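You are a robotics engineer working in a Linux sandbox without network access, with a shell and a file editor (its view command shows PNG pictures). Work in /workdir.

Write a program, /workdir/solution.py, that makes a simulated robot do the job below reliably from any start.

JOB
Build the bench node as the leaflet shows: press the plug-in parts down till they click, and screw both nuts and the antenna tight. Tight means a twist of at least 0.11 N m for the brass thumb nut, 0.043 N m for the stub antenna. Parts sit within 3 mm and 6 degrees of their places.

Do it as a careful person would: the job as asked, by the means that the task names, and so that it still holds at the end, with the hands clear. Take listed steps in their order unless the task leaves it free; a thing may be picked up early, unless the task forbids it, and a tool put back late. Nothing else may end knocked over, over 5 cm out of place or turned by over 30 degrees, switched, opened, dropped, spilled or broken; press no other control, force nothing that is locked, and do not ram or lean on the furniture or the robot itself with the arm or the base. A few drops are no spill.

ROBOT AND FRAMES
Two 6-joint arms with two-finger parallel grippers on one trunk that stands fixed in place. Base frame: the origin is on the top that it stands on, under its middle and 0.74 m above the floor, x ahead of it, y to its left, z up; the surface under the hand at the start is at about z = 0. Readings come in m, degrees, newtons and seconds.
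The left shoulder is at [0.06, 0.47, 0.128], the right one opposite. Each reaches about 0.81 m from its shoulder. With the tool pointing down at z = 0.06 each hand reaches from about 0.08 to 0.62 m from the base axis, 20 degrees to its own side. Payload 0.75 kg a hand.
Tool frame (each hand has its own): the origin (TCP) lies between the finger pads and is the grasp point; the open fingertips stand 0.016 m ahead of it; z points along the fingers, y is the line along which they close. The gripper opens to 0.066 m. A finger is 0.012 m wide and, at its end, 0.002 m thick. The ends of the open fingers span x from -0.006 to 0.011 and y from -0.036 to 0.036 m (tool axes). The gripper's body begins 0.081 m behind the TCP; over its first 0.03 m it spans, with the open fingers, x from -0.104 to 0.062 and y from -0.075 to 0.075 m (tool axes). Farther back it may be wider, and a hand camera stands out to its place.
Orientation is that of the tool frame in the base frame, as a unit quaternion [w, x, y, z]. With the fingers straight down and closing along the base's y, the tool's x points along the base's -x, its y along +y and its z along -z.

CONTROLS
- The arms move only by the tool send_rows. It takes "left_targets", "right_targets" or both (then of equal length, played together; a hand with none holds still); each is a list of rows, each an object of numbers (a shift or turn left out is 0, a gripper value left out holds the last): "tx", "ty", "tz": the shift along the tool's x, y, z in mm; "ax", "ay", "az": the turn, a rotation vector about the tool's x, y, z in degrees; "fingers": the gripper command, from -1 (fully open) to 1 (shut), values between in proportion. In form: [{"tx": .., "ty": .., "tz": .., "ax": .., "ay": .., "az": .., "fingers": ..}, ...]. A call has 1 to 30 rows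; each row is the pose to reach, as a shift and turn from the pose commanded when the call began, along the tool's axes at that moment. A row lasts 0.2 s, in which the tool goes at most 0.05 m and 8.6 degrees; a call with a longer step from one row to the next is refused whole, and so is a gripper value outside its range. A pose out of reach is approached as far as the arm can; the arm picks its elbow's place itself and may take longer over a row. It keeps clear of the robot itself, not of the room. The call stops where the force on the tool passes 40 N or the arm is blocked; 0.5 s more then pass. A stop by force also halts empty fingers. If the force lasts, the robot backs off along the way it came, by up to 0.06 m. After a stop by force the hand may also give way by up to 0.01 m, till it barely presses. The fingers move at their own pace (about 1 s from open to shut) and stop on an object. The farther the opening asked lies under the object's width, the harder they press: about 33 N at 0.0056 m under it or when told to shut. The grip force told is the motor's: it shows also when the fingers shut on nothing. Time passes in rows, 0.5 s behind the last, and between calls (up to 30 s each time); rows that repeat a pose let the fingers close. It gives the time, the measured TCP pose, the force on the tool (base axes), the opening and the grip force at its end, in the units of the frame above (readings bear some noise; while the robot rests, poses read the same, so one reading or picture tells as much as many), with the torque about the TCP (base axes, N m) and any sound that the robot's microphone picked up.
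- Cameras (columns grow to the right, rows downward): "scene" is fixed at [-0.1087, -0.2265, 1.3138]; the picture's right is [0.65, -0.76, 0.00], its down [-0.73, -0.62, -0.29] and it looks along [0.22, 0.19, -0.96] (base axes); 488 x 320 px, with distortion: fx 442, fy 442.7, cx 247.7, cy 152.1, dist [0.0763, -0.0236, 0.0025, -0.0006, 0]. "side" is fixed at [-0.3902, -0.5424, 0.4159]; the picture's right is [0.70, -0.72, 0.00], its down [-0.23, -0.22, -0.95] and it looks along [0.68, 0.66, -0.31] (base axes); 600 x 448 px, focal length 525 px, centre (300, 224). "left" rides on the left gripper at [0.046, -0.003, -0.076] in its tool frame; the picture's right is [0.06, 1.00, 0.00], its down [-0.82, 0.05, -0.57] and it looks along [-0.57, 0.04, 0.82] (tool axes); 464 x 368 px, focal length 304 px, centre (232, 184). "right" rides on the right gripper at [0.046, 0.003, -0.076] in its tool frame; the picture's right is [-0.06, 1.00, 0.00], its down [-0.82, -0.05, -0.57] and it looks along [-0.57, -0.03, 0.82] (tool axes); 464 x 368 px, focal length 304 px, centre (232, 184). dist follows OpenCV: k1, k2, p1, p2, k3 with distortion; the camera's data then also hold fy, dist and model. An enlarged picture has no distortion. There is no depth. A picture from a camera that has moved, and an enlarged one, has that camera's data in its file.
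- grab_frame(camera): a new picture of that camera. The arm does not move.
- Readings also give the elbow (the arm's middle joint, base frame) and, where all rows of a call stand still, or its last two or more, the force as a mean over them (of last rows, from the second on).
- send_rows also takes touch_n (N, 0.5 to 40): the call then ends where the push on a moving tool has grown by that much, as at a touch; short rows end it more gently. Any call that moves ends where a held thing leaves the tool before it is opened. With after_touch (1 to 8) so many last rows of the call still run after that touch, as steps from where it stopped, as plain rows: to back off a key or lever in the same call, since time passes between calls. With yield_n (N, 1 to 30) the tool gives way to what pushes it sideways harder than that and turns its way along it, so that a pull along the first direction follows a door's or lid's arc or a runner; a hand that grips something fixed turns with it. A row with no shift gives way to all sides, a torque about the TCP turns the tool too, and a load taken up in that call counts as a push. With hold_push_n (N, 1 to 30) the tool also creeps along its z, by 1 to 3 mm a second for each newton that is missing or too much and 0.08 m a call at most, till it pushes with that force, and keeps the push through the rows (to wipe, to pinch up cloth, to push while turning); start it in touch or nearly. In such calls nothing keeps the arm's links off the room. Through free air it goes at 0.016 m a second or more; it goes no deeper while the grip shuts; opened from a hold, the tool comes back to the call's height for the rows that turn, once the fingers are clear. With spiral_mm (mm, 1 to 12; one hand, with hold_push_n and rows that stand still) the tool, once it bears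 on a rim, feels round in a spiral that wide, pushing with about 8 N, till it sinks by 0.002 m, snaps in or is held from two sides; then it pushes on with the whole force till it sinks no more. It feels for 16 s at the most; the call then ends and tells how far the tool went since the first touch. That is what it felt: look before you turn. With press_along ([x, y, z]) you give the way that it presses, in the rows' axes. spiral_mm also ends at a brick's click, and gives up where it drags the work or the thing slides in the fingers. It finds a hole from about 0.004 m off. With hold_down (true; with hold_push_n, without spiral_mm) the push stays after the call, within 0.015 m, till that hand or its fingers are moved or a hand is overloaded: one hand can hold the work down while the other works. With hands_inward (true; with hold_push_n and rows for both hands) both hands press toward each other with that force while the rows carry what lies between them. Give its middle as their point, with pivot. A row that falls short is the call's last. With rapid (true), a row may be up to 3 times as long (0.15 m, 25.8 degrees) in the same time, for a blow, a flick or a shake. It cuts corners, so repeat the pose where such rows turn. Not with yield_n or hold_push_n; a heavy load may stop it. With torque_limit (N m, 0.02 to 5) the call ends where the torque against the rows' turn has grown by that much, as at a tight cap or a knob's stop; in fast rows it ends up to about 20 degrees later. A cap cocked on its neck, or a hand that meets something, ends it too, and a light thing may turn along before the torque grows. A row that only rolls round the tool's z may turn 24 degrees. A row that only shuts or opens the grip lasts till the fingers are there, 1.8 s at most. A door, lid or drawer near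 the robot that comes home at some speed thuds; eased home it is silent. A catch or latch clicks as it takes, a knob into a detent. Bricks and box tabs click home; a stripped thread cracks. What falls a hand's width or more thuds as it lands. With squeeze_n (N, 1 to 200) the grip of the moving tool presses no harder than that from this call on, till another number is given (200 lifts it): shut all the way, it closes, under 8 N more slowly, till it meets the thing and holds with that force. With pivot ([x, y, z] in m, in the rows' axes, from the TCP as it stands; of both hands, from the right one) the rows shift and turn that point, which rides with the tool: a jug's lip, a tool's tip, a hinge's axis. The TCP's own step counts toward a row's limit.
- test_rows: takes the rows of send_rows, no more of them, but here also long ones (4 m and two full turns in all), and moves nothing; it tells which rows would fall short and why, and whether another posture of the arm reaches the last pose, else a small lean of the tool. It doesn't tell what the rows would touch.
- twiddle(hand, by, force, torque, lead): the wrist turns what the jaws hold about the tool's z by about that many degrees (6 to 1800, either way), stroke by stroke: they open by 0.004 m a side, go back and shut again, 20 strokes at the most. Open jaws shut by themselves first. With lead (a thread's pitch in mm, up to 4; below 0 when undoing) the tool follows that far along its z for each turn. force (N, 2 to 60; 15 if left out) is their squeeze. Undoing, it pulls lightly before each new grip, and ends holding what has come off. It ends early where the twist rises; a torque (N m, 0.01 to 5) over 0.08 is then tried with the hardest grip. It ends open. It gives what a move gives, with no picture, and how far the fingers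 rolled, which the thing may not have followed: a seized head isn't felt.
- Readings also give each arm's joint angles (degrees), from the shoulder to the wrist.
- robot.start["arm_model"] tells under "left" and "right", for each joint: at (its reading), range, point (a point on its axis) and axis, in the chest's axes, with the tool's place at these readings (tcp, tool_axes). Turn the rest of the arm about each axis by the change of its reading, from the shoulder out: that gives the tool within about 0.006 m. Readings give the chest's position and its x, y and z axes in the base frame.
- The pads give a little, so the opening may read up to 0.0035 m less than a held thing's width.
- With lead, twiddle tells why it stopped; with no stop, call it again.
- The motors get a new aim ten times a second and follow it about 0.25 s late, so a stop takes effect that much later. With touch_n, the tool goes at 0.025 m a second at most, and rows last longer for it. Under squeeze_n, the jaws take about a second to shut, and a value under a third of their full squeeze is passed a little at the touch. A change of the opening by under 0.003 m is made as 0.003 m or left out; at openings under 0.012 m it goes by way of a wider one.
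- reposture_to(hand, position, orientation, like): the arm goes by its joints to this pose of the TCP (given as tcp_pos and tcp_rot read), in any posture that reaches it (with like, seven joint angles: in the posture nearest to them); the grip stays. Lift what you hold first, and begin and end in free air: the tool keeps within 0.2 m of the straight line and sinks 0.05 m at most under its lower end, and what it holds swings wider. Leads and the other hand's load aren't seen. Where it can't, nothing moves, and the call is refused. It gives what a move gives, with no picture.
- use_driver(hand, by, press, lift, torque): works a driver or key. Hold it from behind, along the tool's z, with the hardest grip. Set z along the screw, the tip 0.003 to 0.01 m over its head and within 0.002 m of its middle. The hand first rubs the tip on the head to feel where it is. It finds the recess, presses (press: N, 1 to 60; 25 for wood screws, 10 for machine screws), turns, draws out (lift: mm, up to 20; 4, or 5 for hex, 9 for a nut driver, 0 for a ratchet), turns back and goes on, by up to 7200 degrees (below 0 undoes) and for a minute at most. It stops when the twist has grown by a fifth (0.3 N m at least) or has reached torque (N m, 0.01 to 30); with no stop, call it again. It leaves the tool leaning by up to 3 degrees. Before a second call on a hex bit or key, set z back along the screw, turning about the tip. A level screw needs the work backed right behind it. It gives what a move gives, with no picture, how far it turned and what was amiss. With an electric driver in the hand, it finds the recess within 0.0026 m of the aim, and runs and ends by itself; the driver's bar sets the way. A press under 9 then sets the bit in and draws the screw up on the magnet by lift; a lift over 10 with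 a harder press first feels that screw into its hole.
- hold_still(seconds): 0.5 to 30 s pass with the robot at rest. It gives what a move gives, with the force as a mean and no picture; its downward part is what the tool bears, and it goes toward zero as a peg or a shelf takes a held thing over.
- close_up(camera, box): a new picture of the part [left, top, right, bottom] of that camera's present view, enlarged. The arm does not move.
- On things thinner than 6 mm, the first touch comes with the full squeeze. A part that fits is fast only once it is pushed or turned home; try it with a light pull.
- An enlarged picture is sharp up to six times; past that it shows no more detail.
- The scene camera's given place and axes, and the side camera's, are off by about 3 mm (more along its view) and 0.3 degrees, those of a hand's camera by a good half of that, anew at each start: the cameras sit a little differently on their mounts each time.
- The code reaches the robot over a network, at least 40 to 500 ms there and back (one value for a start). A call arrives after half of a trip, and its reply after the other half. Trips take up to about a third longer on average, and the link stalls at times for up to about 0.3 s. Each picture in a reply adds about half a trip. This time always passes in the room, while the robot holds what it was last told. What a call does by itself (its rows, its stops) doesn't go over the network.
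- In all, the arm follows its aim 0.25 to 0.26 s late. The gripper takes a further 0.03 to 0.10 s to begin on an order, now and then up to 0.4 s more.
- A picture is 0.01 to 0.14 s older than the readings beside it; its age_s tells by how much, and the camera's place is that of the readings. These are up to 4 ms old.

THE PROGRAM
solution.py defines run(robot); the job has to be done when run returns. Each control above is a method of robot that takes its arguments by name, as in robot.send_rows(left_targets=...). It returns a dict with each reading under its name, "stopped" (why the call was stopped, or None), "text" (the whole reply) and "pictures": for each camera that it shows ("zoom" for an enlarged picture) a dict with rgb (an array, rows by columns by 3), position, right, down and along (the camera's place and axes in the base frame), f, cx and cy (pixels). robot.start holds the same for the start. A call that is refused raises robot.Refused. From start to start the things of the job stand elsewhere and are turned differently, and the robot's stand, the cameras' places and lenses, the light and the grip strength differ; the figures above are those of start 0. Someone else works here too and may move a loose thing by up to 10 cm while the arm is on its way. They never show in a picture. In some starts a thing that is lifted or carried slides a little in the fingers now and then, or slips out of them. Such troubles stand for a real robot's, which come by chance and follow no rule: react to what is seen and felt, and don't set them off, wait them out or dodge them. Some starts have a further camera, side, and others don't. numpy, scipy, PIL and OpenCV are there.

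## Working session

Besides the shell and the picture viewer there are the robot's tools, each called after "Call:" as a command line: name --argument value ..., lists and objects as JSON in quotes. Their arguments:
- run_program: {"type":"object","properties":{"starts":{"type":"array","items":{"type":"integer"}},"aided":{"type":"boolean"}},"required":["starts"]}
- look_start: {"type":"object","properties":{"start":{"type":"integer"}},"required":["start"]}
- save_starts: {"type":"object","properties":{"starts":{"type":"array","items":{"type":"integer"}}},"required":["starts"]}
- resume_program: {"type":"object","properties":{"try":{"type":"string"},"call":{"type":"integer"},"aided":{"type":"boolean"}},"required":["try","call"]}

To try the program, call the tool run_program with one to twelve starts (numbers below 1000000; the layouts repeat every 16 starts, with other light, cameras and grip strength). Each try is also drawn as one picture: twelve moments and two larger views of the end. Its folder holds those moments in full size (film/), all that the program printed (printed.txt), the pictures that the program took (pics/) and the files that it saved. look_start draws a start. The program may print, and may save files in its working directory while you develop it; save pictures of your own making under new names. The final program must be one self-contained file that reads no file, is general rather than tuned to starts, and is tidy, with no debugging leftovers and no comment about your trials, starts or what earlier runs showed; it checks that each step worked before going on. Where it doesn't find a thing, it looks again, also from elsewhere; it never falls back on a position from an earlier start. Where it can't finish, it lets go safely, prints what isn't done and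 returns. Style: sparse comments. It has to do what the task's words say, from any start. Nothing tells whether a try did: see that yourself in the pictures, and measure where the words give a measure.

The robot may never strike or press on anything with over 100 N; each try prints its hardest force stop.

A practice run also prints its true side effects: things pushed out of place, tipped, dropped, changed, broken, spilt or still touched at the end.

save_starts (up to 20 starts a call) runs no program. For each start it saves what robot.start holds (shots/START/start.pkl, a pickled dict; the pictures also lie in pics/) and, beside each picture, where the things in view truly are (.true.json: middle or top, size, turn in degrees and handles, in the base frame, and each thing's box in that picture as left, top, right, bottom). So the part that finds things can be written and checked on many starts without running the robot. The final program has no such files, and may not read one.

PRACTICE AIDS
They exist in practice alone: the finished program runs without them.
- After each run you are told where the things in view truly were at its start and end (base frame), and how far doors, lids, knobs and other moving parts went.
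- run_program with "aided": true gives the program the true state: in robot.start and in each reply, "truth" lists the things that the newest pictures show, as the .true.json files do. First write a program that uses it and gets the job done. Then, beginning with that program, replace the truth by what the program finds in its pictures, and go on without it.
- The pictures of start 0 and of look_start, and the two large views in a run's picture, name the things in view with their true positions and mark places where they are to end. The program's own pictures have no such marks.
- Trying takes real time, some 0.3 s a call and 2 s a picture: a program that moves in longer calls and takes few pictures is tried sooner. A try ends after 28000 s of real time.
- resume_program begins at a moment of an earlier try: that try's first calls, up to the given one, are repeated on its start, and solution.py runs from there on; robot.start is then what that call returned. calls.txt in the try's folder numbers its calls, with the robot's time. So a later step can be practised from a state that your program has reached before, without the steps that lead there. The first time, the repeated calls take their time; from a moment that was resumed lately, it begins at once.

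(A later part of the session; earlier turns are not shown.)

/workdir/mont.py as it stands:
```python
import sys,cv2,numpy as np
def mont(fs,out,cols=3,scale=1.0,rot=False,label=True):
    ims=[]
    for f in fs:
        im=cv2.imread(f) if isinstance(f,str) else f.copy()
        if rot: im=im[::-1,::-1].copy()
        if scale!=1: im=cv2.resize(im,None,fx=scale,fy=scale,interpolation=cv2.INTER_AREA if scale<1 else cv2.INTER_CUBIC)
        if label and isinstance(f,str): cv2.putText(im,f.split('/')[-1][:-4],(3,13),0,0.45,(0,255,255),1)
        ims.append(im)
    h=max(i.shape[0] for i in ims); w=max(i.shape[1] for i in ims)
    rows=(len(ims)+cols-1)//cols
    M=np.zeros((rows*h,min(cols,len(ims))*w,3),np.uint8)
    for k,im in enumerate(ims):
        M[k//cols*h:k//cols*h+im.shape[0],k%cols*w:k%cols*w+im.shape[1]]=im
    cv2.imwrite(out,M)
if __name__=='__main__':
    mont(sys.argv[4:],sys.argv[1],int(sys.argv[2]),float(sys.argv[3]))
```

Call:
run_program --starts '[32,33,34,35,36,37,38,39,40,42,43,44]'

```text
start 32: the program ran to its end; ended at 1675 s after 878 calls; force stops 0; side effects: none; picture: runs/027_start32/film.png
truly, at the start (base frame, m): node chassis middle [0.186, 0.263, 0.021], turned 28.0 degrees; computer board middle [0.255, 0.019, 0.031], turned -84.0 degrees; controller board middle [0.345, 0.203, 0.008], turned -153.0 degrees; nylon spacer middle [0.194, -0.053, 0.01], turned -73.0 degrees; nylon spacer middle [0.262, 0.125, 0.01], turned -107.0 degrees; chip cooler middle [0.441, 0.116, 0.008], turned -161.0 degrees; brass thumb nut middle [0.257, -0.292, 0.008], turned 81.0 degrees; brass thumb nut middle [0.358, -0.102, 0.016], turned -81.0 degrees; four-pole plug middle [0.315, -0.245, 0.006], turned -124.0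 degrees; three-pole plug middle [0.174, 0.061, 0.006], turned 102.0 degrees; radio module middle [0.423, -0.058, 0.01], turned 108.0 degrees; clip-in fan middle [0.271, -0.121, 0.01], turned 102.0 degrees; stub antenna middle [0.348, -0.184, 0.033], turned 89.0 degrees; board rest middle [0.335, 0.08, 0.011], turned -90.0 degrees; board rest middle [0.255, 0.025, 0.011], turned -84.0 degrees; peg block middle [0.35, -0.106, 0.008], turned -91.0 degrees
truly, at the end (base frame, m): node chassis middle [0.174, 0.281, 0.021], turned 20.0 degrees; computer board middle [0.174, 0.282, 0.022], turned 20.0 degrees; controller board middle [0.174, 0.282, 0.032], turned 20.0 degrees; nylon spacer middle [0.193, 0.265, 0.025], turned 161.0 degrees; nylon spacer middle [0.139, 0.246, 0.025], turned -52.0 degrees; chip cooler middle [0.16, 0.275, 0.024], turned -160.0 degrees; brass thumb nut middle [0.139, 0.245, 0.044], turned 83.0 degrees; brass thumb nut middle [0.194, 0.265, 0.044], turned -150.0 degrees; four-pole plug middle [0.211, 0.309, 0.048], turned 20.0 degrees; three-pole plug middle [0.221, 0.283, 0.047], turned 19.0 degrees; radio module middle [0.188, 0.301, 0.046], turned 19.0 degrees; clip-in fan middle [0.158, 0.281, 0.046], turned 20.0 degrees; stub antenna middle [0.125, 0.285, 0.066], turned 158.0 degrees; knurled nut middle [0.235, 0.444, 0.019], turned 90.0 degrees; knurled nut middle [0.235, 0.396, 0.019], turned 90.0 degrees; grey fuse carrier middle [0.275, 0.52, 0.013], turned -84.0 degrees

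start 33: the program ran to its end; ended at 2903 s after 1573 calls; force stops 0; side effects: none; picture: runs/027_start33/film.png
truly, at the start (base frame, m): node chassis middle [0.254, -0.097, 0.021], turned 99.0 degrees; computer board middle [0.237, 0.062, 0.031], turned -70.0 degrees; controller board middle [0.11, 0.099, 0.008], turned -74.0 degrees; nylon spacer middle [0.332, 0.217, 0.01], turned -58.0 degrees; nylon spacer middle [0.132, -0.164, 0.01], turned 33.0 degrees; chip cooler middle [0.121, -0.05, 0.008], turned 50.0 degrees; brass thumb nut middle [0.265, -0.236, 0.008], turned 30.0 degrees; brass thumb nut middle [0.174, -0.201, 0.008], turned 111.0 degrees; four-pole plug middle [0.129, -0.12, 0.006], turned -163.0 degrees; three-pole plug middle [0.465, -0.242, 0.006], turned 24.0 degrees; radio module middle [0.169, -0.404, 0.01], turned 99.0 degrees; clip-in fan middle [0.414, 0.038, 0.01], turned -1.0 degrees; stub antenna middle [0.359, -0.259, 0.033], turned 96.0 degrees; board rest middle [0.235, 0.067, 0.011], turned -70.0 degrees; board rest middle [0.335, 0.08, 0.011], turned -90.0 degrees; peg block middle [0.351, -0.182, 0.008], turned -84.0 degrees
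truly, at the end (base frame, m): node chassis middle [0.254, -0.097, 0.021], turned 99.0 degrees; computer board middle [0.255, -0.096, 0.022], turned 99.0 degrees; controller board middle [0.102, 0.105, 0.008], turned -69.0 degrees; nylon spacer middle [0.274, -0.08, 0.025], turned 105.0 degrees; nylon spacer middle [0.282, -0.138, 0.025], turned 167.0 degrees; chip cooler middle [0.259, -0.112, 0.024], turned 99.0 degrees; brass thumb nut middle [0.265, -0.236, 0.008], turned 30.0 degrees; brass thumb nut middle [0.174, -0.201, 0.008], turned 111.0 degrees; four-pole plug middle [0.129, -0.12, 0.006], turned -163.0 degrees; three-pole plug middle [0.465, -0.242, 0.006], turned 24.0 degrees; radio module middle [0.169, -0.404, 0.01], turned 99.0 degrees; clip-in fan middle [0.414, 0.038, 0.01], turned -1.0 degrees; stub antenna middle [0.359, -0.259, 0.033], turned 96.0 degrees; knurled nut middle [0.235, 0.444, 0.019], turned 90.0 degrees; knurled nut middle [0.235, 0.396, 0.019], turned 90.0 degrees; grey fuse carrier middle [0.275, 0.52, 0.013], turned -84.0 degrees

start 34: the program ran to its end; ended at 1918 s after 955 calls; force stops 0; side effects: none; picture: runs/027_start34/film.png
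truly, at the start (base frame, m): node chassis middle [0.254, -0.03, 0.021], turned -99.0 degrees; computer board middle [0.257, 0.151, 0.031], turned -85.0 degrees; controller board middle [0.44, 0.206, 0.008], turned 61.0 degrees; nylon spacer middle [0.471, -0.045, 0.01], turned 163.0 degrees; nylon spacer middle [0.245, -0.164, 0.01], turned 32.0 degrees; chip cooler middle [0.064, 0.083, 0.008], turned 137.0 degrees; brass thumb nut middle [0.123, -0.09, 0.008], turned 107.0 degrees; brass thumb nut middle [0.373, -0.2, 0.008], turned 78.0 degrees; four-pole plug middle [0.309, -0.225, 0.006], turned -33.0 degrees; three-pole plug middle [0.137, -0.037, 0.006], turned 127.0 degrees; radio module middle [0.258, -0.261, 0.01], turned -112.0 degrees; clip-in fan middle [0.197, -0.153, 0.01], turned 166.0 degrees; stub antenna middle [0.379, -0.112, 0.033], turned 102.0 degrees; peg block middle [0.363, -0.036, 0.008], turned -78.0 degrees; board rest middle [0.335, 0.13, 0.011], turned -90.0 degrees; board rest middle [0.256, 0.157, 0.011], turned -85.0 degrees
truly, at the end (base frame, m): node chassis middle [0.25, -0.042, 0.021], turned -100.0 degrees; computer board middle [0.249, -0.042, 0.022], turned -100.0 degrees; controller board middle [0.25, -0.041, 0.032], turned -101.0 degrees; nylon spacer middle [0.226, -0.05, 0.025], turned 16.0 degrees; nylon spacer middle [0.237, 0.007, 0.025], turned 147.0 degrees; chip cooler middle [0.25, -0.025, 0.024], turned 79.0 degrees; brass thumb nut middle [0.236, 0.007, 0.044], turned -129.0 degrees; brass thumb nut middle [0.226, -0.05, 0.044], turned 177.0 degrees; four-pole plug middle [0.255, -0.087, 0.047], turned -100.0 degrees; three-pole plug middle [0.227, -0.081, 0.047], turned -101.0 degrees; radio module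 middle [0.259, -0.062, 0.046], turned -101.0 degrees; clip-in fan middle [0.257, -0.027, 0.046], turned -101.0 degrees; stub antenna middle [0.278, 0.0, 0.066], turned -71.0 degrees; knurled nut middle [0.235, 0.446, 0.019], turned 90.0 degrees; knurled nut middle [0.235, 0.494, 0.019], turned 90.0 degrees; locking bar middle [0.315, 0.43, 0.006], turned -90.0 degrees

start 35: the program ran to its end; ended at 1705 s after 902 calls; force stops 0; side effects: none; picture: runs/027_start35/film.png
truly, at the start (base frame, m): node chassis middle [0.162, -0.159, 0.021], turned -84.0 degrees; computer board middle [0.262, 0.055, 0.031], turned -88.0 degrees; controller board middle [0.131, 0.005, 0.008], turned 126.0 degrees; nylon spacer middle [0.193, 0.187, 0.01], turned 146.0 degrees; nylon spacer middle [0.43, -0.248, 0.01], turned -127.0 degrees; chip cooler middle [0.414, 0.086, 0.008], turned -106.0 degrees; brass thumb nut middle [0.4, -0.059, 0.008], turned 155.0 degrees; brass thumb nut middle [0.265, -0.041, 0.008], turned 83.0 degrees; four-pole plug middle [0.402, 0.019, 0.006], turned 79.0 degrees; three-pole plug middle [0.31, -0.325, 0.006], turned 62.0 degrees; radio module middle [0.123, -0.311, 0.01], turned -108.0 degrees; clip-in fan middle [0.45, -0.091, 0.01], turned -8.0 degrees; stub antenna middle [0.348, -0.21, 0.033], turned 87.0 degrees; purple fuse carrier middle [0.33, 0.52, 0.013], turned -99.0 degrees; locking bar middle [0.315, 0.38, 0.006], turned -90.0 degrees; grey fuse carrier middle [0.275, 0.52, 0.013], turned -84.0 degrees
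truly, at the end (base frame, m): node chassis middle [0.165, -0.198, 0.021], turned -52.0 degrees; computer board middle [0.165, -0.198, 0.022], turned -52.0 degrees; controller board middle [0.164, -0.198, 0.032], turned -52.0 degrees; nylon spacer middle [0.155, -0.222, 0.025], turned 135.0 degrees; nylon spacer middle [0.12, -0.176, 0.025], turned 77.0 degrees; chip cooler middle [0.153, -0.187, 0.024], turned -53.0 degrees; brass thumb nut middle [0.155, -0.222, 0.044], turned -118.0 degrees; brass thumb nut middle [0.12, -0.176, 0.044], turned -162.0 degrees; four-pole plug middle [0.201, -0.225, 0.047], turned -52.0 degrees; three-pole plug middle [0.179, -0.242, 0.047], turned -52.0 degrees; radio module middle [0.186, -0.205, 0.046], turned -52.0 degrees; clip-in fan middle [0.159, -0.183, 0.046], turned -52.0 degrees; stub antenna middle [0.152, -0.151, 0.066], turned 43.0 degrees; knurled nut middle [0.235, 0.444, 0.019], turned 90.0 degrees; knurled nut middle [0.235, 0.396, 0.019], turned 90.0 degrees; grey fuse carrier middle [0.275, 0.52, 0.013], turned -84.0 degrees

start 36: the program ran to its end; ended at 1936 s after 914 calls; force stops 0; side effects: none; picture: runs/027_start36/film.png
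truly, at the start (base frame, m): node chassis middle [0.222, -0.076, 0.021], turned -179.0 degrees; computer board middle [0.239, 0.109, 0.031], turned -109.0 degrees; controller board middle [0.438, 0.095, 0.008], turned 115.0 degrees; nylon spacer middle [0.191, -0.228, 0.01], turned -79.0 degrees; nylon spacer middle [0.261, -0.339, 0.01], turned 33.0 degrees; chip cooler middle [0.456, -0.005, 0.008], turned -7.0 degrees; brass thumb nut middle [0.392, -0.211, 0.008], turned -33.0 degrees; brass thumb nut middle [0.236, -0.239, 0.008], turned -118.0 degrees; four-pole plug middle [0.078, 0.019, 0.006], turned -65.0 degrees; three-pole plug middle [0.096, -0.057, 0.006], turned 90.0 degrees; radio module middle [0.236, -0.196, 0.01], turned 19.0 degrees; clip-in fan middle [0.07, -0.195, 0.01], turned 45.0 degrees; stub antenna middle [0.327, -0.2, 0.033], turned 88.0 degrees; purple fuse carrier middle [0.331, 0.52, 0.013], turned -99.0 degrees; scrap tray middle [0.27, -0.515, 0.014], turned -90.0 degrees; grey fuse carrier middle [0.275, 0.52, 0.013], turned -84.0 degrees
truly, at the end (base frame, m): node chassis middle [0.219, -0.09, 0.021], turned 178.0 degrees; computer board middle [0.219, -0.091, 0.022], turned 178.0 degrees; controller board middle [0.219, -0.091, 0.032], turned 178.0 degrees; nylon spacer middle [0.265, -0.07, 0.025], turned 133.0 degrees; nylon spacer middle [0.207, -0.068, 0.025], turned -83.0 degrees; chip cooler middle [0.235, -0.089, 0.024], turned -2.0 degrees; brass thumb nut middle [0.207, -0.068, 0.044], turned 29.0 degrees; brass thumb nut middle [0.265, -0.07, 0.044], turned -75.0 degrees; four-pole plug middle [0.174, -0.102, 0.047], turned 179.0 degrees; three-pole plug middle [0.175, -0.074, 0.047], turned 178.0 degrees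; radio module middle [0.199, -0.103, 0.046], turned 179.0 degrees; clip-in fan middle [0.234, -0.096, 0.046], turned 178.0 degrees; stub antenna middle [0.263, -0.112, 0.066], turned -66.0 degrees; knurled nut middle [0.235, 0.444, 0.019], turned 90.0 degrees; knurled nut middle [0.235, 0.396, 0.019], turned 90.0 degrees; grey fuse carrier middle [0.275, 0.52, 0.013], turned -84.0 degrees

start 37: the program ran to its end; ended at 1746 s after 873 calls; force stops 0; side effects: none; picture: runs/027_start37/film.png
truly, at the start (base frame, m): node chassis middle [0.221, -0.033, 0.021], turned -95.0 degrees; computer board middle [0.246, 0.118, 0.031], turned -92.0 degrees; controller board middle [0.395, 0.267, 0.008], turned -143.0 degrees; nylon spacer middle [0.169, -0.284, 0.01], turned -69.0 degrees; nylon spacer middle [0.155, -0.186, 0.01], turned 134.0 degrees; chip cooler middle [0.285, 0.307, 0.008], turned -8.0 degrees; brass thumb nut middle [0.24, -0.216, 0.008], turned 167.0 degrees; brass thumb nut middle [0.364, -0.213, 0.008], turned -118.0 degrees; four-pole plug middle [0.103, -0.062, 0.006], turned -56.0 degrees; three-pole plug middle [0.415, -0.004, 0.006], turned -157.0 degrees; radio module middle [0.121, -0.149, 0.01], turned 87.0 degrees; clip-in fan middle [0.105, 0.022, 0.01], turned -176.0 degrees; stub antenna middle [0.354, -0.152, 0.033], turned 98.0 degrees; locking bar middle [0.315, 0.43, 0.006], turned -90.0 degrees; purple fuse carrier middle [0.331, 0.57, 0.013], turned -99.0 degrees; knurled nut middle [0.235, 0.446, 0.019], turned 90.0 degrees
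truly, at the end (base frame, m): node chassis middle [0.218, -0.04, 0.021], turned -93.0 degrees; computer board middle [0.218, -0.04, 0.022], turned -93.0 degrees; controller board middle [0.217, -0.04, 0.032], turned -93.0 degrees; nylon spacer middle [0.198, 0.006, 0.025], turned -65.0 degrees; nylon spacer middle [0.195, -0.052, 0.025], turned 103.0 degrees; chip cooler middle [0.217, -0.023, 0.024], turned 86.0 degrees; brass thumb nut middle [0.195, -0.052, 0.044], turned -114.0 degrees; brass thumb nut middle [0.198, 0.006, 0.044], turned -178.0 degrees; four-pole plug middle [0.228, -0.085, 0.047], turned -93.0 degrees; three-pole plug middle [0.2, -0.083, 0.047], turned -93.0 degrees; radio module middle [0.229, -0.06, 0.046], turned -93.0 degrees; clip-in fan middle [0.223, -0.025, 0.046], turned -93.0 degrees; stub antenna middle [0.239, 0.004, 0.066], turned -172.0 degrees; knurled nut middle [0.235, 0.446, 0.019], turned 90.0 degrees; locking bar middle [0.315, 0.43, 0.006], turned -90.0 degrees; knurled nut middle [0.235, 0.494, 0.019], turned 90.0 degrees

start 38: the program ran to its end; ended at 225 s after 141 calls; force stops 0; side effects: none; picture: runs/027_start38/film.png
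truly, at the start (base frame, m): node chassis middle [0.212, -0.133, 0.021], turned 166.0 degrees; computer board middle [0.234, 0.035, 0.031], turned -110.0 degrees; controller board middle [0.412, 0.086, 0.008], turned -105.0 degrees; nylon spacer middle [0.403, -0.058, 0.01], turned -76.0 degrees; nylon spacer middle [0.336, 0.128, 0.01], turned -73.0 degrees; chip cooler middle [0.471, -0.096, 0.008], turned 102.0 degrees; brass thumb nut middle [0.18, -0.254, 0.008], turned -148.0 degrees; brass thumb nut middle [0.102, -0.039, 0.008], turned -7.0 degrees; four-pole plug middle [0.367, -0.417, 0.006], turned 6.0 degrees; three-pole plug middle [0.403, -0.094, 0.006], turned -9.0 degrees; radio module middle [0.376, -0.335, 0.01], turned -172.0 degrees; clip-in fan middle [0.116, -0.309, 0.01], turned 110.0 degrees; stub antenna middle [0.336, -0.236, 0.033], turned 93.0 degrees; purple fuse carrier middle [0.331, 0.47, 0.013], turned -99.0 degrees; grey fuse carrier middle [0.275, 0.47, 0.013], turned -84.0 degrees; scrap tray middle [0.27, -0.565, 0.014], turned -90.0 degrees
truly, at the end (base frame, m): node chassis middle [0.212, -0.133, 0.021], turned 166.0 degrees; computer board middle [0.234, 0.035, 0.031], turned -110.0 degrees; controller board middle [0.412, 0.086, 0.008], turned -105.0 degrees; nylon spacer middle [0.403, -0.058, 0.01], turned -76.0 degrees; nylon spacer middle [0.336, 0.128, 0.01], turned -73.0 degrees; chip cooler middle [0.471, -0.096, 0.008], turned 102.0 degrees; brass thumb nut middle [0.18, -0.254, 0.008], turned -148.0 degrees; brass thumb nut middle [0.102, -0.039, 0.008], turned -7.0 degrees; four-pole plug middle [0.367, -0.417, 0.006], turned 6.0 degrees; three-pole plug middle [0.403, -0.094, 0.006], turned -9.0 degrees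; radio module middle [0.376, -0.335, 0.01], turned -172.0 degrees; clip-in fan middle [0.116, -0.309, 0.01], turned 110.0 degrees; stub antenna middle [0.336, -0.236, 0.033], turned 93.0 degrees; grey fuse carrier middle [0.275, 0.47, 0.013], turned -84.0 degrees; purple fuse carrier middle [0.331, 0.47, 0.013], turned -99.0 degrees; knurled nut middle [0.235, 0.394, 0.019], turned 90.0 degrees

start 39: the program ran to its end; ended at 1717 s after 877 calls; force stops 0; side effects: none; picture: runs/027_start39/film.png
truly, at the start (base frame, m): node chassis middle [0.183, -0.119, 0.021], turned -163.0 degrees; computer board middle [0.246, 0.049, 0.031], turned -85.0 degrees; controller board middle [0.364, 0.061, 0.016], turned 19.0 degrees; nylon spacer middle [0.286, -0.153, 0.01], turned -168.0 degrees; nylon spacer middle [0.41, -0.032, 0.01], turned 80.0 degrees; chip cooler middle [0.293, 0.18, 0.008], turned 103.0 degrees; brass thumb nut middle [0.428, 0.174, 0.008], turned 96.0 degrees; brass thumb nut middle [0.259, -0.23, 0.008], turned 121.0 degrees; four-pole plug middle [0.17, 0.089, 0.006], turned -10.0 degrees; three-pole plug middle [0.067, -0.189, 0.006], turned 93.0 degrees; radio module middle [0.159, -0.02, 0.01], turned 19.0 degrees; clip-in fan middle [0.342, -0.317, 0.01], turned 172.0 degrees; stub antenna middle [0.355, -0.196, 0.033], turned 89.0 degrees; board rest middle [0.246, 0.054, 0.011], turned -85.0 degrees; board rest middle [0.337, 0.082, 0.011], turned -114.0 degrees; peg block middle [0.356, -0.118, 0.008], turned -91.0 degrees
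truly, at the end (base frame, m): node chassis middle [0.185, -0.121, 0.021], turned -135.0 degrees; computer board middle [0.185, -0.121, 0.022], turned -135.0 degrees; controller board middle [0.185, -0.122, 0.032], turned -135.0 degrees; nylon spacer middle [0.16, -0.115, 0.025], turned -174.0 degrees; nylon spacer middle [0.201, -0.074, 0.025], turned -67.0 degrees; chip cooler middle [0.195, -0.108, 0.024], turned 45.0 degrees; brass thumb nut middle [0.201, -0.073, 0.044], turned -48.0 degrees; brass thumb nut middle [0.16, -0.115, 0.044], turned 133.0 degrees; four-pole plug middle [0.163, -0.162, 0.047], turned -134.0 degrees; three-pole plug middle [0.143, -0.142, 0.047], turned -135.0 degrees; radio module middle [0.181, -0.144, 0.046], turned -135.0 degrees; clip-in fan middle [0.199, -0.114, 0.046], turned -135.0 degrees; stub antenna middle [0.231, -0.104, 0.066], turned -9.0 degrees; locking bar middle [0.315, 0.38, 0.006], turned -90.0 degrees; scrap tray middle [0.27, -0.515, 0.014], turned -90.0 degrees; long thumb nut middle [0.191, -0.656, 0.057], turned -90.0 degrees

start 40: the program ran to its end; ended at 1855 s after 897 calls; force stops 0; side effects: none; picture: runs/027_start40/film.png
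truly, at the start (base frame, m): node chassis middle [0.232, -0.089, 0.021], turned -94.0 degrees; computer board middle [0.251, 0.093, 0.031], turned -85.0 degrees; controller board middle [0.359, 0.206, 0.008], turned -161.0 degrees; nylon spacer middle [0.158, -0.187, 0.01], turned 175.0 degrees; nylon spacer middle [0.245, 0.01, 0.01], turned 45.0 degrees; chip cooler middle [0.081, 0.027, 0.008], turned 176.0 degrees; brass thumb nut middle [0.459, 0.019, 0.008], turned -10.0 degrees; brass thumb nut middle [0.345, -0.267, 0.008], turned -155.0 degrees; four-pole plug middle [0.145, -0.111, 0.006], turned 60.0 degrees; three-pole plug middle [0.063, -0.107, 0.006], turned -170.0 degrees; radio module middle [0.145, -0.064, 0.01], turned -44.0 degrees; clip-in fan middle [0.15, -0.272, 0.01], turned 139.0 degrees; stub antenna middle [0.338, -0.206, 0.033], turned 98.0 degrees; board rest middle [0.335, 0.08, 0.011], turned -90.0 degrees; board rest middle [0.251, 0.099, 0.011], turned -85.0 degrees; peg block middle [0.327, -0.128, 0.008], turned -82.0 degrees
truly, at the end (base frame, m): node chassis middle [0.224, -0.097, 0.021], turned -94.0 degrees; computer board middle [0.225, -0.098, 0.022], turned -93.0 degrees; controller board middle [0.225, -0.097, 0.032], turned -94.0 degrees; nylon spacer middle [0.205, -0.051, 0.025], turned -7.0 degrees; nylon spacer middle [0.202, -0.109, 0.025], turned 5.0 degrees; chip cooler middle [0.223, -0.081, 0.024], turned 87.0 degrees; brass thumb nut middle [0.202, -0.109, 0.044], turned -112.0 degrees; brass thumb nut middle [0.205, -0.051, 0.044], turned -45.0 degrees; four-pole plug middle [0.234, -0.142, 0.047], turned -94.0 degrees; three-pole plug middle [0.206, -0.14, 0.047], turned -94.0 degrees; radio module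 middle [0.236, -0.117, 0.046], turned -94.0 degrees; clip-in fan middle [0.231, -0.082, 0.046], turned -94.0 degrees; stub antenna middle [0.248, -0.053, 0.066], turned 164.0 degrees; knurled nut middle [0.235, 0.444, 0.019], turned 90.0 degrees; knurled nut middle [0.235, 0.396, 0.019], turned 90.0 degrees; locking bar middle [0.315, 0.38, 0.006], turned -90.0 degrees

start 42: the program ran to its end; ended at 1692 s after 844 calls; force stops 0; side effects: none; picture: runs/027_start42/film.png
truly, at the start (base frame, m): node chassis middle [0.394, -0.319, 0.021], turned 108.0 degrees; computer board middle [0.172, 0.019, 0.031], turned -71.0 degrees; controller board middle [0.452, 0.018, 0.008], turned -99.0 degrees; nylon spacer middle [0.343, -0.09, 0.018], turned -134.0 degrees; nylon spacer middle [0.181, -0.285, 0.01], turned 160.0 degrees; chip cooler middle [0.262, -0.107, 0.008], turned 47.0 degrees; brass thumb nut middle [0.298, 0.232, 0.008], turned 142.0 degrees; brass thumb nut middle [0.206, -0.153, 0.008], turned 85.0 degrees; four-pole plug middle [0.149, -0.076, 0.006], turned 59.0 degrees; three-pole plug middle [0.451, -0.18, 0.006], turned -8.0 degrees; radio module middle [0.281, -0.379, 0.01], turned -50.0 degrees; clip-in fan middle [0.073, -0.298, 0.01], turned 104.0 degrees; stub antenna middle [0.332, -0.177, 0.033], turned 90.0 degrees; board rest middle [0.335, 0.08, 0.011], turned -90.0 degrees; peg block middle [0.331, -0.099, 0.008], turned -90.0 degrees; board rest middle [0.17, 0.024, 0.011], turned -71.0 degrees
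truly, at the end (base frame, m): node chassis middle [0.377, -0.326, 0.021], turned 101.0 degrees; computer board middle [0.377, -0.325, 0.022], turned 101.0 degrees; controller board middle [0.377, -0.325, 0.032], turned 100.0 degrees; nylon spacer middle [0.397, -0.309, 0.025], turned -136.0 degrees; nylon spacer middle [0.408, -0.366, 0.025], turned -1.0 degrees; chip cooler middle [0.382, -0.341, 0.024], turned -79.0 degrees; brass thumb nut middle [0.407, -0.366, 0.044], turned -156.0 degrees; brass thumb nut middle [0.396, -0.309, 0.044], turned -74.0 degrees; four-pole plug middle [0.356, -0.284, 0.047], turned 100.0 degrees; three-pole plug middle [0.384, -0.279, 0.047], turned 100.0 degrees; radio module middle [0.361, -0.309, 0.046], turned 100.0 degrees; clip-in fan middle [0.375, -0.341, 0.046], turned 100.0 degrees; stub antenna middle [0.365, -0.373, 0.066], turned -39.0 degrees; knurled nut middle [0.235, 0.444, 0.019], turned 90.0 degrees; knurled nut middle [0.235, 0.396, 0.019], turned 90.0 degrees; grey fuse carrier middle [0.275, 0.52, 0.013], turned -84.0 degrees

start 43: the program ran to its end; ended at 2901 s after 1403 calls; force stops 0; side effects: none; picture: runs/027_start43/film.png
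truly, at the start (base frame, m): node chassis middle [0.077, -0.2, 0.021], turned -100.0 degrees; computer board middle [0.25, -0.06, 0.031], turned -101.0 degrees; controller board middle [0.462, -0.015, 0.008], turned 55.0 degrees; nylon spacer middle [0.053, -0.065, 0.01], turned -177.0 degrees; nylon spacer middle [0.215, -0.223, 0.01], turned 90.0 degrees; chip cooler middle [0.284, -0.163, 0.008], turned 57.0 degrees; brass thumb nut middle [0.276, -0.227, 0.008], turned 45.0 degrees; brass thumb nut middle [0.373, -0.161, 0.009], turned 106.0 degrees; four-pole plug middle [0.246, -0.369, 0.006], turned -97.0 degrees; three-pole plug middle [0.284, -0.299, 0.006], turned -173.0 degrees; radio module middle [0.453, -0.135, 0.01], turned -45.0 degrees; clip-in fan middle [0.445, -0.232, 0.01], turned -147.0 degrees; stub antenna middle [0.357, -0.285, 0.033], turned 97.0 degrees; purple fuse carrier middle [0.331, 0.42, 0.013], turned -99.0 degrees; scrap tray middle [0.271, -0.615, 0.014], turned -90.0 degrees; card cage leaflet middle [0.609, 0.63, 0.133], turned -90.0 degrees
truly, at the end (base frame, m): node chassis middle [0.167, -0.289, 0.021], turned -44.0 degrees; computer board middle [0.168, -0.29, 0.022], turned -44.0 degrees; controller board middle [0.168, -0.29, 0.032], turned -44.0 degrees; nylon spacer middle [0.12, -0.274, 0.025], turned -2.0 degrees; nylon spacer middle [0.162, -0.314, 0.025], turned -74.0 degrees; chip cooler middle [0.155, -0.28, 0.024], turned -44.0 degrees; brass thumb nut middle [0.276, -0.227, 0.008], turned 45.0 degrees; brass thumb nut middle [0.373, -0.161, 0.009], turned 106.0 degrees; four-pole plug middle [0.246, -0.369, 0.006], turned -97.0 degrees; three-pole plug middle [0.284, -0.299, 0.006], turned -173.0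 degrees; radio module middle [0.453, -0.135, 0.01], turned -45.0 degrees; clip-in fan middle [0.445, -0.232, 0.01], turned -147.0 degrees; stub antenna middle [0.357, -0.285, 0.033], turned 97.0 degrees; scrap tray middle [0.271, -0.615, 0.014], turned -90.0 degrees; purple fuse carrier middle [0.331, 0.42, 0.013], turned -99.0 degrees; locking bar middle [0.316, 0.28, 0.006], turned -90.0 degrees

start 44: the program ran to its end; ended at 1826 s after 895 calls; force stops 0; side effects: none; picture: runs/027_start44/film.png
truly, at the start (base frame, m): node chassis middle [0.111, -0.254, 0.021], turned 0.0 degrees; computer board middle [0.244, -0.219, 0.031], turned -70.0 degrees; controller board middle [0.404, 0.041, 0.008], turned 143.0 degrees; nylon spacer middle [0.036, -0.11, 0.01], turned -48.0 degrees; nylon spacer middle [0.398, -0.365, 0.01], turned -159.0 degrees; chip cooler middle [0.262, -0.121, 0.008], turned 133.0 degrees; brass thumb nut middle [0.406, -0.163, 0.008], turned -82.0 degrees; brass thumb nut middle [0.402, -0.236, 0.008], turned 100.0 degrees; four-pole plug middle [0.295, -0.399, 0.006], turned 26.0 degrees; three-pole plug middle [0.298, -0.03, 0.006], turned 177.0 degrees; radio module middle [0.362, -0.228, 0.01], turned 83.0 degrees; clip-in fan middle [0.211, -0.459, 0.01], turned -174.0 degrees; stub antenna middle [0.349, -0.441, 0.033], turned 91.0 degrees; peg block middle [0.347, -0.363, 0.008], turned -89.0 degrees; card cage leaflet middle [0.609, 0.53, 0.133], turned -90.0 degrees; purple fuse carrier middle [0.331, 0.32, 0.013], turned -99.0 degrees
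truly, at the end (base frame, m): node chassis middle [0.222, -0.029, 0.021], turned 63.0 degrees; computer board middle [0.222, -0.028, 0.022], turned 63.0 degrees; controller board middle [0.222, -0.028, 0.032], turned 63.0 degrees; nylon spacer middle [0.248, -0.026, 0.025], turned -15.0 degrees; nylon spacer middle [0.221, -0.078, 0.025], turned 88.0 degrees; chip cooler middle [0.216, -0.044, 0.024], turned 63.0 degrees; brass thumb nut middle [0.248, -0.027, 0.044], turned 62.0 degrees; brass thumb nut middle [0.221, -0.079, 0.044], turned -107.0 degrees; four-pole plug middle [0.231, 0.017, 0.048], turned 63.0 degrees; three-pole plug middle [0.255, 0.004, 0.047], turned 63.0 degrees; radio module middle [0.219, -0.006, 0.046], turned 63.0 degrees; clip-in fan middle [0.211, -0.04, 0.046], turned 64.0 degrees; stub antenna middle [0.184, -0.06, 0.066], turned 15.0 degrees; peg block middle [0.347, -0.363, 0.008], turned -89.0 degrees; purple fuse carrier middle [0.331, 0.32, 0.013], turned -99.0 degrees; knurled nut middle [0.235, 0.244, 0.019], turned 90.0 degrees
```

```bash
cd /workdir; for d in runs/027_*; do echo "== $d $(grep -c 'snap' $d/log.txt)"; grep -E "TROUBLE|CRASH|GAVE UP|nudge" $d/log.txt | cut -c1-130 | head -14; done; cat runs/027_start38/log.txt | cut -c1-200 | head -120
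```

```text
== runs/027_start32 5
[712 1343s c78] TROUBLE the fan is not where it was
== runs/027_start33 1
[141 318s c54] TROUBLE the computer board sits badly in the fingers
[414 820s c84] TROUBLE the spacer is nowhere in sight
[565 1080s c101] TROUBLE the spacer is nowhere in sight
[715 1330s c118] TROUBLE the spacer is nowhere in sight
[860 1579s c135] TROUBLE the spacer is nowhere in sight
[1008 1845s c153] TROUBLE the spacer is nowhere in sight
[1140 2088s c176] nudge left [ 0.5  -0.87  0.  ] 21.09
[1304 2394s c209] TROUBLE the controller board is nowhere in sight
[1457 2675s c240] nudge left [-0.17  0.98  0.  ] 21.09
[1573 2903s c260] GAVE UP time
== runs/027_start34 5
== runs/027_start35 5
== runs/027_start36 5
== runs/027_start37 5
[293 538s c43] TROUBLE the nut is not where it was
== runs/027_start38 0
[47 74s c7] TROUBLE the computer board is nowhere in sight
[94 148s c11] TROUBLE the computer board is nowhere in sight
[141 223s c15] TROUBLE the computer board is nowhere in sight
[141 223s c15] CRASH Traceback (most recent call last):
== runs/027_start39 5
== runs/027_start40 5
== runs/027_start42 5
[288 550s c61] TROUBLE the nut is not where it was
== runs/027_start43 1
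[392 895s c63] TROUBLE the controller board doesn't go home
[396 907s c64] TROUBLE the chassis is not where it was
[559 1233s c94] TROUBLE the chassis is nowhere in sight
[721 1550s c121] TROUBLE the chassis is nowhere in sight
[883 1875s c151] TROUBLE the chassis is nowhere in sight
[1040 2165s c179] TROUBLE the chassis is nowhere in sight
[1204 2499s c212] TROUBLE the chassis is not where it was
[1368 2830s c242] TROUBLE the chassis is not where it was
[1403 2900s c248] GAVE UP time
== runs/027_start44 5
[4 11s c3] sweep right 142.69 342.87
[8 11s c4] #1 spot computer board sup 0.75 len 1178
[9 19s c4] sweep right 64.31 200.18
[14 25s c5] sweep right 47.50 135.87
[20 35s c5] sweep left 56.58 88.38
[26 48s c5] sweep left 13.44 31.79
[33 61s c5] sweep right 11.51 18.35
[38 66s c6] sweep right 3.05 6.84
[42 66s c7] #2 spot computer board sup 0.82 len 588
[43 74s c7] sweep right 3.06 3.80
[47 74s c7] TROUBLE the computer board is nowhere in sight
[51 86s c7] sweep right 142.69 342.87
[55 86s c8] #3 spot computer board sup 0.75 len 1181
[56 94s c8] sweep right 64.31 200.18
[61 99s c8] sweep right 47.50 135.87
[67 109s c9] sweep left 56.58 88.38
[73 122s c9] sweep left 13.44 31.79
[80 135s c9] sweep right 11.51 18.35
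[85 140s c9] sweep right 3.05 6.84
[89 140s c11] #4 spot computer board sup 0.81 len 577
[90 148s c11] sweep right 3.06 3.80
[94 148s c11] TROUBLE the computer board is nowhere in sight
[98 160s c11] sweep right 142.69 342.87
[102 160s c12] #5 spot computer board sup 0.75 len 1180
[103 168s c12] sweep right 64.31 200.18
[108 174s c12] sweep right 47.50 135.87
[114 184s c13] sweep left 56.58 88.38
[120 197s c13] sweep left 13.44 31.79
[127 210s c13] sweep right 11.51 18.35
[132 215s c13] sweep right 3.05 6.84
[136 215s c15] #6 spot computer board sup 0.81 len 587
[137 223s c15] sweep right 3.06 3.80
[141 223s c15] TROUBLE the computer board is nowhere in sight
[141 223s c15] CRASH Traceback (most recent call last):
  File "solution.py", line 2259, in run
    if not job.persist(job.prepare,3): raise Trouble('no start')
                                       ^^^^^^^^^^^^^^^^^^^^^^^^^
<run_path>.Trouble: no start
```

```bash
cd /workdir && ls runs/027_start38/dbg runs/027_start38/pics | head -30; python3 mont.py /tmp/m.png 2 1 runs/027_start38/dbg/001_spot.jpg runs/027_start38/dbg/002_spot.jpg; grep -h "spot" runs/027_*/log.txt runs/026_*/log.txt | head -40
```

```text
runs/027_start38/dbg:
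001_spot.jpg
002_spot.jpg
003_spot.jpg
004_spot.jpg
005_spot.jpg
006_spot.jpg

runs/027_start38/pics:
000_left.json
000_left.png
000_right.json
000_right.png
000_scene.json
000_scene.png
000_side.json
000_side.png
006_zoom.json
006_zoom.png
007_zoom.json
007_zoom.png
009_zoom.json
009_zoom.png
010_zoom.json
010_zoom.png
013_zoom.json
013_zoom.png
014_zoom.json
014_zoom.png
015_zoom.json
[8 13s c5] #1 spot computer board sup 0.83 len 1078
[39 56s c6] #1 spot computer board sup 0.80 len 1147
[13 21s c7] #1 spot computer board sup 0.72 len 286
[18 29s c9] #2 spot computer board sup 0.13 len 1221
[24 41s c11] #3 spot computer board sup 0.79 len 856
[8 11s c4] #1 spot computer board sup 0.73 len 1068
[8 11s c5] #1 spot computer board sup 0.83 len 1157
[8 12s c5] #1 spot computer board sup 0.77 len 916
[8 11s c4] #1 spot computer board sup 0.75 len 1178
[42 66s c7] #2 spot computer board sup 0.82 len 588
[55 86s c8] #3 spot computer board sup 0.75 len 1181
[89 140s c11] #4 spot computer board sup 0.81 len 577
[102 160s c12] #5 spot computer board sup 0.75 len 1180
[136 215s c15] #6 spot computer board sup 0.81 len 587
[8 14s c5] #1 spot computer board sup 0.78 len 992
[8 14s c7] #1 spot computer board sup 0.62 len 619
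[13 24s c8] #2 spot computer board sup 0.77 len 1013
[8 13s c6] #1 spot computer board sup 0.69 len 1241
[8 12s c5] #1 spot computer board sup 0.73 len 1179
[13 19s c7] #1 spot computer board sup 0.78 len 88
[18 26s c10] #2 spot computer board sup 0.68 len 1237
[8 13s c5] #1 spot computer board sup 0.81 len 1073
[8 13s c7] #1 spot computer board sup 0.70 len 1187
[8 14s c8] #1 spot computer board sup 0.69 len 910
[8 11s c5] #1 spot computer board sup 0.81 len 1088
[8 13s c5] #1 spot computer board sup 0.73 len 997
[13 20s c6] #1 spot computer board sup 0.73 len 781
[8 13s c5] #1 spot computer board sup 0.77 len 1110
    for view, place, reach, leaning in leads[:2] + [(*spot, 6, False) for spot in peg_spots(views, kind, known)] + leads[2:]:
  File "solution.py", line 1418, in peg_spots
    for view, place, reach, leaning in leads[:2] + [(*spot, 6, False) for spot in peg_spots(views, kind, known)] + leads[2:]:
  File "solution.py", line 1418, in peg_spots
    for view, place, reach, leaning in leads[:2] + [(*spot, 6, False) for spot in peg_spots(views, kind, known)] + leads[2:]:
  File "solution.py", line 1418, in peg_spots
    for view, place, reach, leaning in leads[:2] + [(*spot, 6, False) for spot in peg_spots(views, kind, known)] + leads[2:]:
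  File "solution.py", line 1418, in peg_spots
    for view, place, reach, leaning in leads[:2] + [(*spot, 6, False) for spot in peg_spots(views, kind, known)] + leads[2:]:
  File "solution.py", line 1418, in peg_spots
    for view, place, reach, leaning in leads[:2] + [(*spot, 6, False) for spot in peg_spots(views, kind, known)] + leads[2:]:
  File "solution.py", line 1418, in peg_spots
```

View /tmp/m.png

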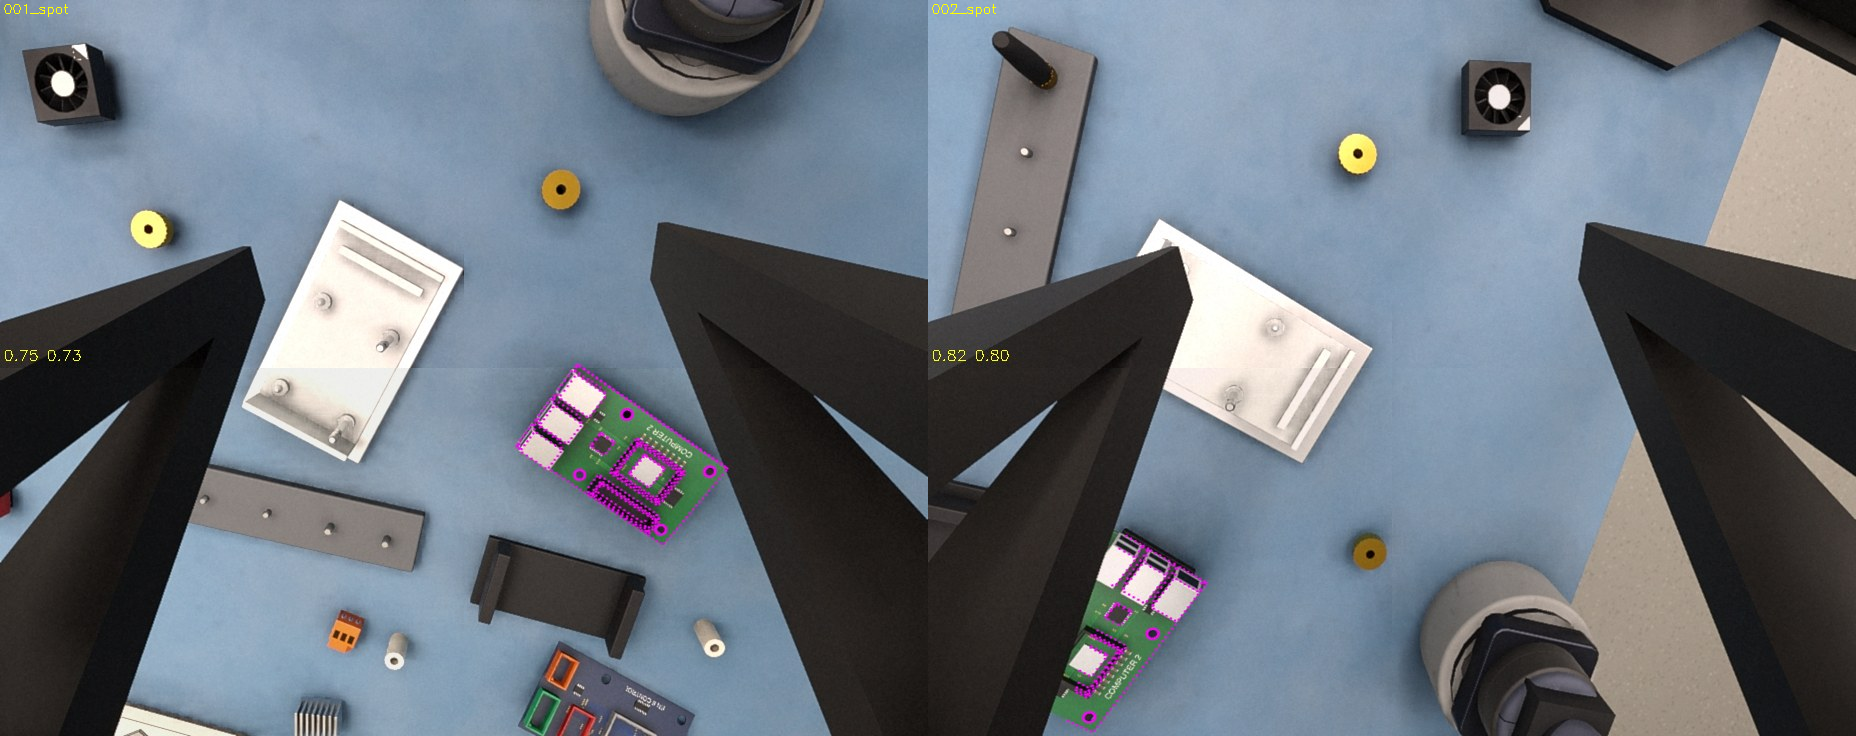

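```bash
cd /workdir && cat dev/load.py dev/reco.py; ls runs/027_start38/pics | wc -l; ls runs/027_start38/pics | sed -n 1,60p | tr '\n' ' '; head -20 runs/027_start38/calls.txt; cat runs/027_start38/pics/006_zoom.json
```

```text
import glob,pickle
exec(''.join(open(f).read() for f in sorted(glob.glob('/workdir/src/*.py'))))
np.set_printoptions(precision=2,suppress=True,linewidth=220)
def note(*a): pass
def show(*a,**k): pass
def plot(series,out,cols=6,size=300):
    ims=[]
    for title,sets,lim in series:
        im=np.full((size,size,3),255,np.uint8); (x0,x1),(y0,y1)=lim
        P=lambda x,y:(int((x-x0)/(x1-x0)*size),int(size-(y-y0)/(y1-y0)*size))
        cv2.line(im,P(x0,0),P(x1,0),(200,200,200)); cv2.line(im,P(0,y0),P(0,y1),(200,200,200)); cv2.rectangle(im,(0,0),(size-1,size-1),0)
        for (xs,ys),c in zip(sets,[(255,0,0),(0,0,255),(0,160,0),(0,0,0)]):
            for x,y in zip(xs,ys): cv2.circle(im,P(x,y),2,c,-1)
        cv2.putText(im,f'{title} {lim}',(3,12),0,.38,0); ims.append(im)
    while len(ims)%cols: ims.append(ims[0]*0)
    cv2.imwrite(out,np.vstack([np.hstack(ims[i:i+cols]) for i in range(0,len(ims),cols)]))
def gravity(h,q):
    T,P,A=chain(h,q); m=[0,0.8,0.35,0.4,0.2,0.6]
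    c=[P[0],(P[1]+P[2])/2,(P[2]+P[3])/2,(P[3]+P[4])/2,(P[4]+P[5])/2,apply(T,(-10,0,-90))]
    return np.array([sum(A[j]@np.cross(c[k]-P[j],-Z*9.81*m[k]) for k in range(j,6)) for j in range(6)])/1000
def state(path):
    ALL=[k for k in list(globals().values()) if isinstance(k,Kind)]
    class U(pickle.Unpickler):
        def persistent_load(s,i):
            return None if i=='robot' else globals()[i[6:]] if i.startswith('class ') else next(k for k in ALL if k.name==i)
    job,n=U(open(path,'rb')).load(); job.ground=fixtures() if job.ground is None else cv2.imdecode(job.ground,-1).astype(np.float32); return job
def keep_node(*a): pass
def show_ground(*a): pass
def view_of(job,path,side=None):
    import json
    j=json.load(open(path+'.json')); rgb=cv2.imread(path+'.png')[...,::-1]
    u,_,vt=np.linalg.svd(np.c_[j['right'],j['down'],j['along']]); C=pose(u@vt,np.array(j['position'])*1000)
    best=[]
    for arm in job.arms:
        s=SIDE[arm.side]; u,_,vt=np.linalg.svd(np.c_[[0.06*s,1,0],[-0.82,0.05*s,-0.57],[-0.57,0.04*s,0.82]])
        q=solve_joints(arm.side,C@inv(pose(u@vt,(46,-3*s,-76))))
        if arm.side==side: return View(dict(j,rgb=rgb),arm.pose_at(q)@arm.eye,arm.bench,moved(finger_solids(WIDEST),arm.pose_at(q)))
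def draw(view,kind,found,text=''):
    im=np.ascontiguousarray(view.rgb[...,::-1]).astype(np.uint8)
    for u in view.edges(kind.solids,found.T,(),5)[1]: cv2.circle(im,(int(u[0]*16),int(u[1]*16)),10,(255,0,255),-1,cv2.LINE_AA,4)
    cv2.putText(im,f'{found.support:.2f} {found.score:.2f} {text}',(3,im.shape[0]-8),0,.5,(0,255,255)); return im
import sys,time
exec(open('/workdir/dev/load.py').read())
exec(open('/workdir/dev/aided.py').read().split('def from_truth')[0])
def load_views(d,tag='cal'):
    vs=[]
    for f in sorted(glob.glob(f'{d}/view_{tag}*.pkl')):
        p=pickle.load(open(f,'rb')); r=p['rgb']; h,w=r.shape[0]//2,r.shape[1]//2
        rgb=stitch([[r[:h,:w],r[:h,w:]],[r[h:,:w],r[h:,w:]]])
        vs.append(View(dict(p,rgb=rgb),p['T'],p['bench'],moved(finger_solids(p['width']),p['tool'])))
    return vs
def truths(d,kind):
    return [true_pose(kind,dict(centre=c,yaw=y,tilt=t)) for n,c,y,t in pickle.load(open(d+'/truth.pkl','rb')) if NAMES.get(n) is kind]
def err(kind,T,ts):
    if not ts: return -1,-1
    t=min(ts,key=lambda t:norm(apply(t,kind.middle)-apply(T,kind.middle)))
    return norm(apply(t,kind.middle)-apply(T,kind.middle)),min(gap(T@S,t)[1] for S in kind.symmetry)
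ORDER=[COMPUTER,CONTROLLER,CHASSIS,PEGS,REST,RADIO,GREEN,ORANGE,NUT,NUT,FAN,COOLER,ANTENNA,SPACER,SPACER]
if __name__=='__main__':
  for d in sys.argv[1:]:
    vs=load_views(d); known=[]; out=[]; t0=time.time()
    for kind in ORDER:
        fs=sightings(vs,kind,known); ts=truths(d,kind)
        es=[err(kind,f.T,ts) for f in fs]
        good=[f.score for f,e in zip(fs,es) if e[0]<22]; bad=[f.score for f,e in zip(fs,es) if e[0]>=22]
        if not fs: out.append(f'{kind.name[:5]} NONE'); continue
        flag='' if es[0][0]<17 and (es[0][1]<15 or kind is NUT) else f'!!{es[0][0]:.0f},{es[0][1]:.0f}'
        out.append(f"{kind.name[:5]} {max(good,default=0):.2f}/{max(bad,default=0):.2f}{flag}")
        known.append(Thing(kind,fs[0].T))
        if kind is COMPUTER: known.append(Thing(REST,REST.resting(rot(Z*heading(fs[0].T[:3,0])),*apply(fs[0].T,(-5,0,0))[:2])))
    print(d[5:],f'{time.time()-t0:.0f}s',__import__('resource').getrusage(0).ru_maxrss//1024,'MB',' '.join(out),flush=True)
200
000_left.json 000_left.png 000_right.json 000_right.png 000_scene.json 000_scene.png 000_side.json 000_side.png 006_zoom.json 006_zoom.png 007_zoom.json 007_zoom.png 009_zoom.json 009_zoom.png 010_zoom.json 010_zoom.png 013_zoom.json 013_zoom.png 014_zoom.json 014_zoom.png 015_zoom.json 015_zoom.png 016_zoom.json 016_zoom.png 019_zoom.json 019_zoom.png 020_zoom.json 020_zoom.png 021_zoom.json 021_zoom.png 022_zoom.json 022_zoom.png 026_zoom.json 026_zoom.png 027_zoom.json 027_zoom.png 028_zoom.json 028_zoom.png 029_zoom.json 029_zoom.png 034_zoom.json 034_zoom.png 035_zoom.json 035_zoom.png 036_zoom.json 036_zoom.png 038_zoom.json 038_zoom.png 043_zoom.json 043_zoom.png 044_zoom.json 044_zoom.png 045_zoom.json 045_zoom.png 047_zoom.json 047_zoom.png 049_zoom.json 049_zoom.png 050_zoom.json 050_zoom.png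 1 2.1 s send_rows
2 4.7 s send_rows
3 6.7 s send_rows
4 11.1 s send_rows
5 11.4 s close_up
6 11.9 s close_up
7 12.3 s close_up
8 12.8 s close_up
9 19.4 s send_rows
10 19.7 s close_up
11 20.1 s close_up
12 20.6 s close_up
13 21.1 s close_up
14 25.0 s send_rows
15 25.3 s close_up
16 25.7 s close_up
17 26.2 s close_up
18 26.6 s close_up
19 31.4 s send_rows
20 34.8 s send_rows
{"position": [0.1371, -0.0691, 0.3538], "right": [-0.289, 0.9565, -0.0391], "down": [0.9355, 0.2909, 0.2006], "along": [0.2033, 0.0214, -0.9789], "f": 607.1, "cx": 464.0, "cy": 368.0, "age_s": 0.032}
```

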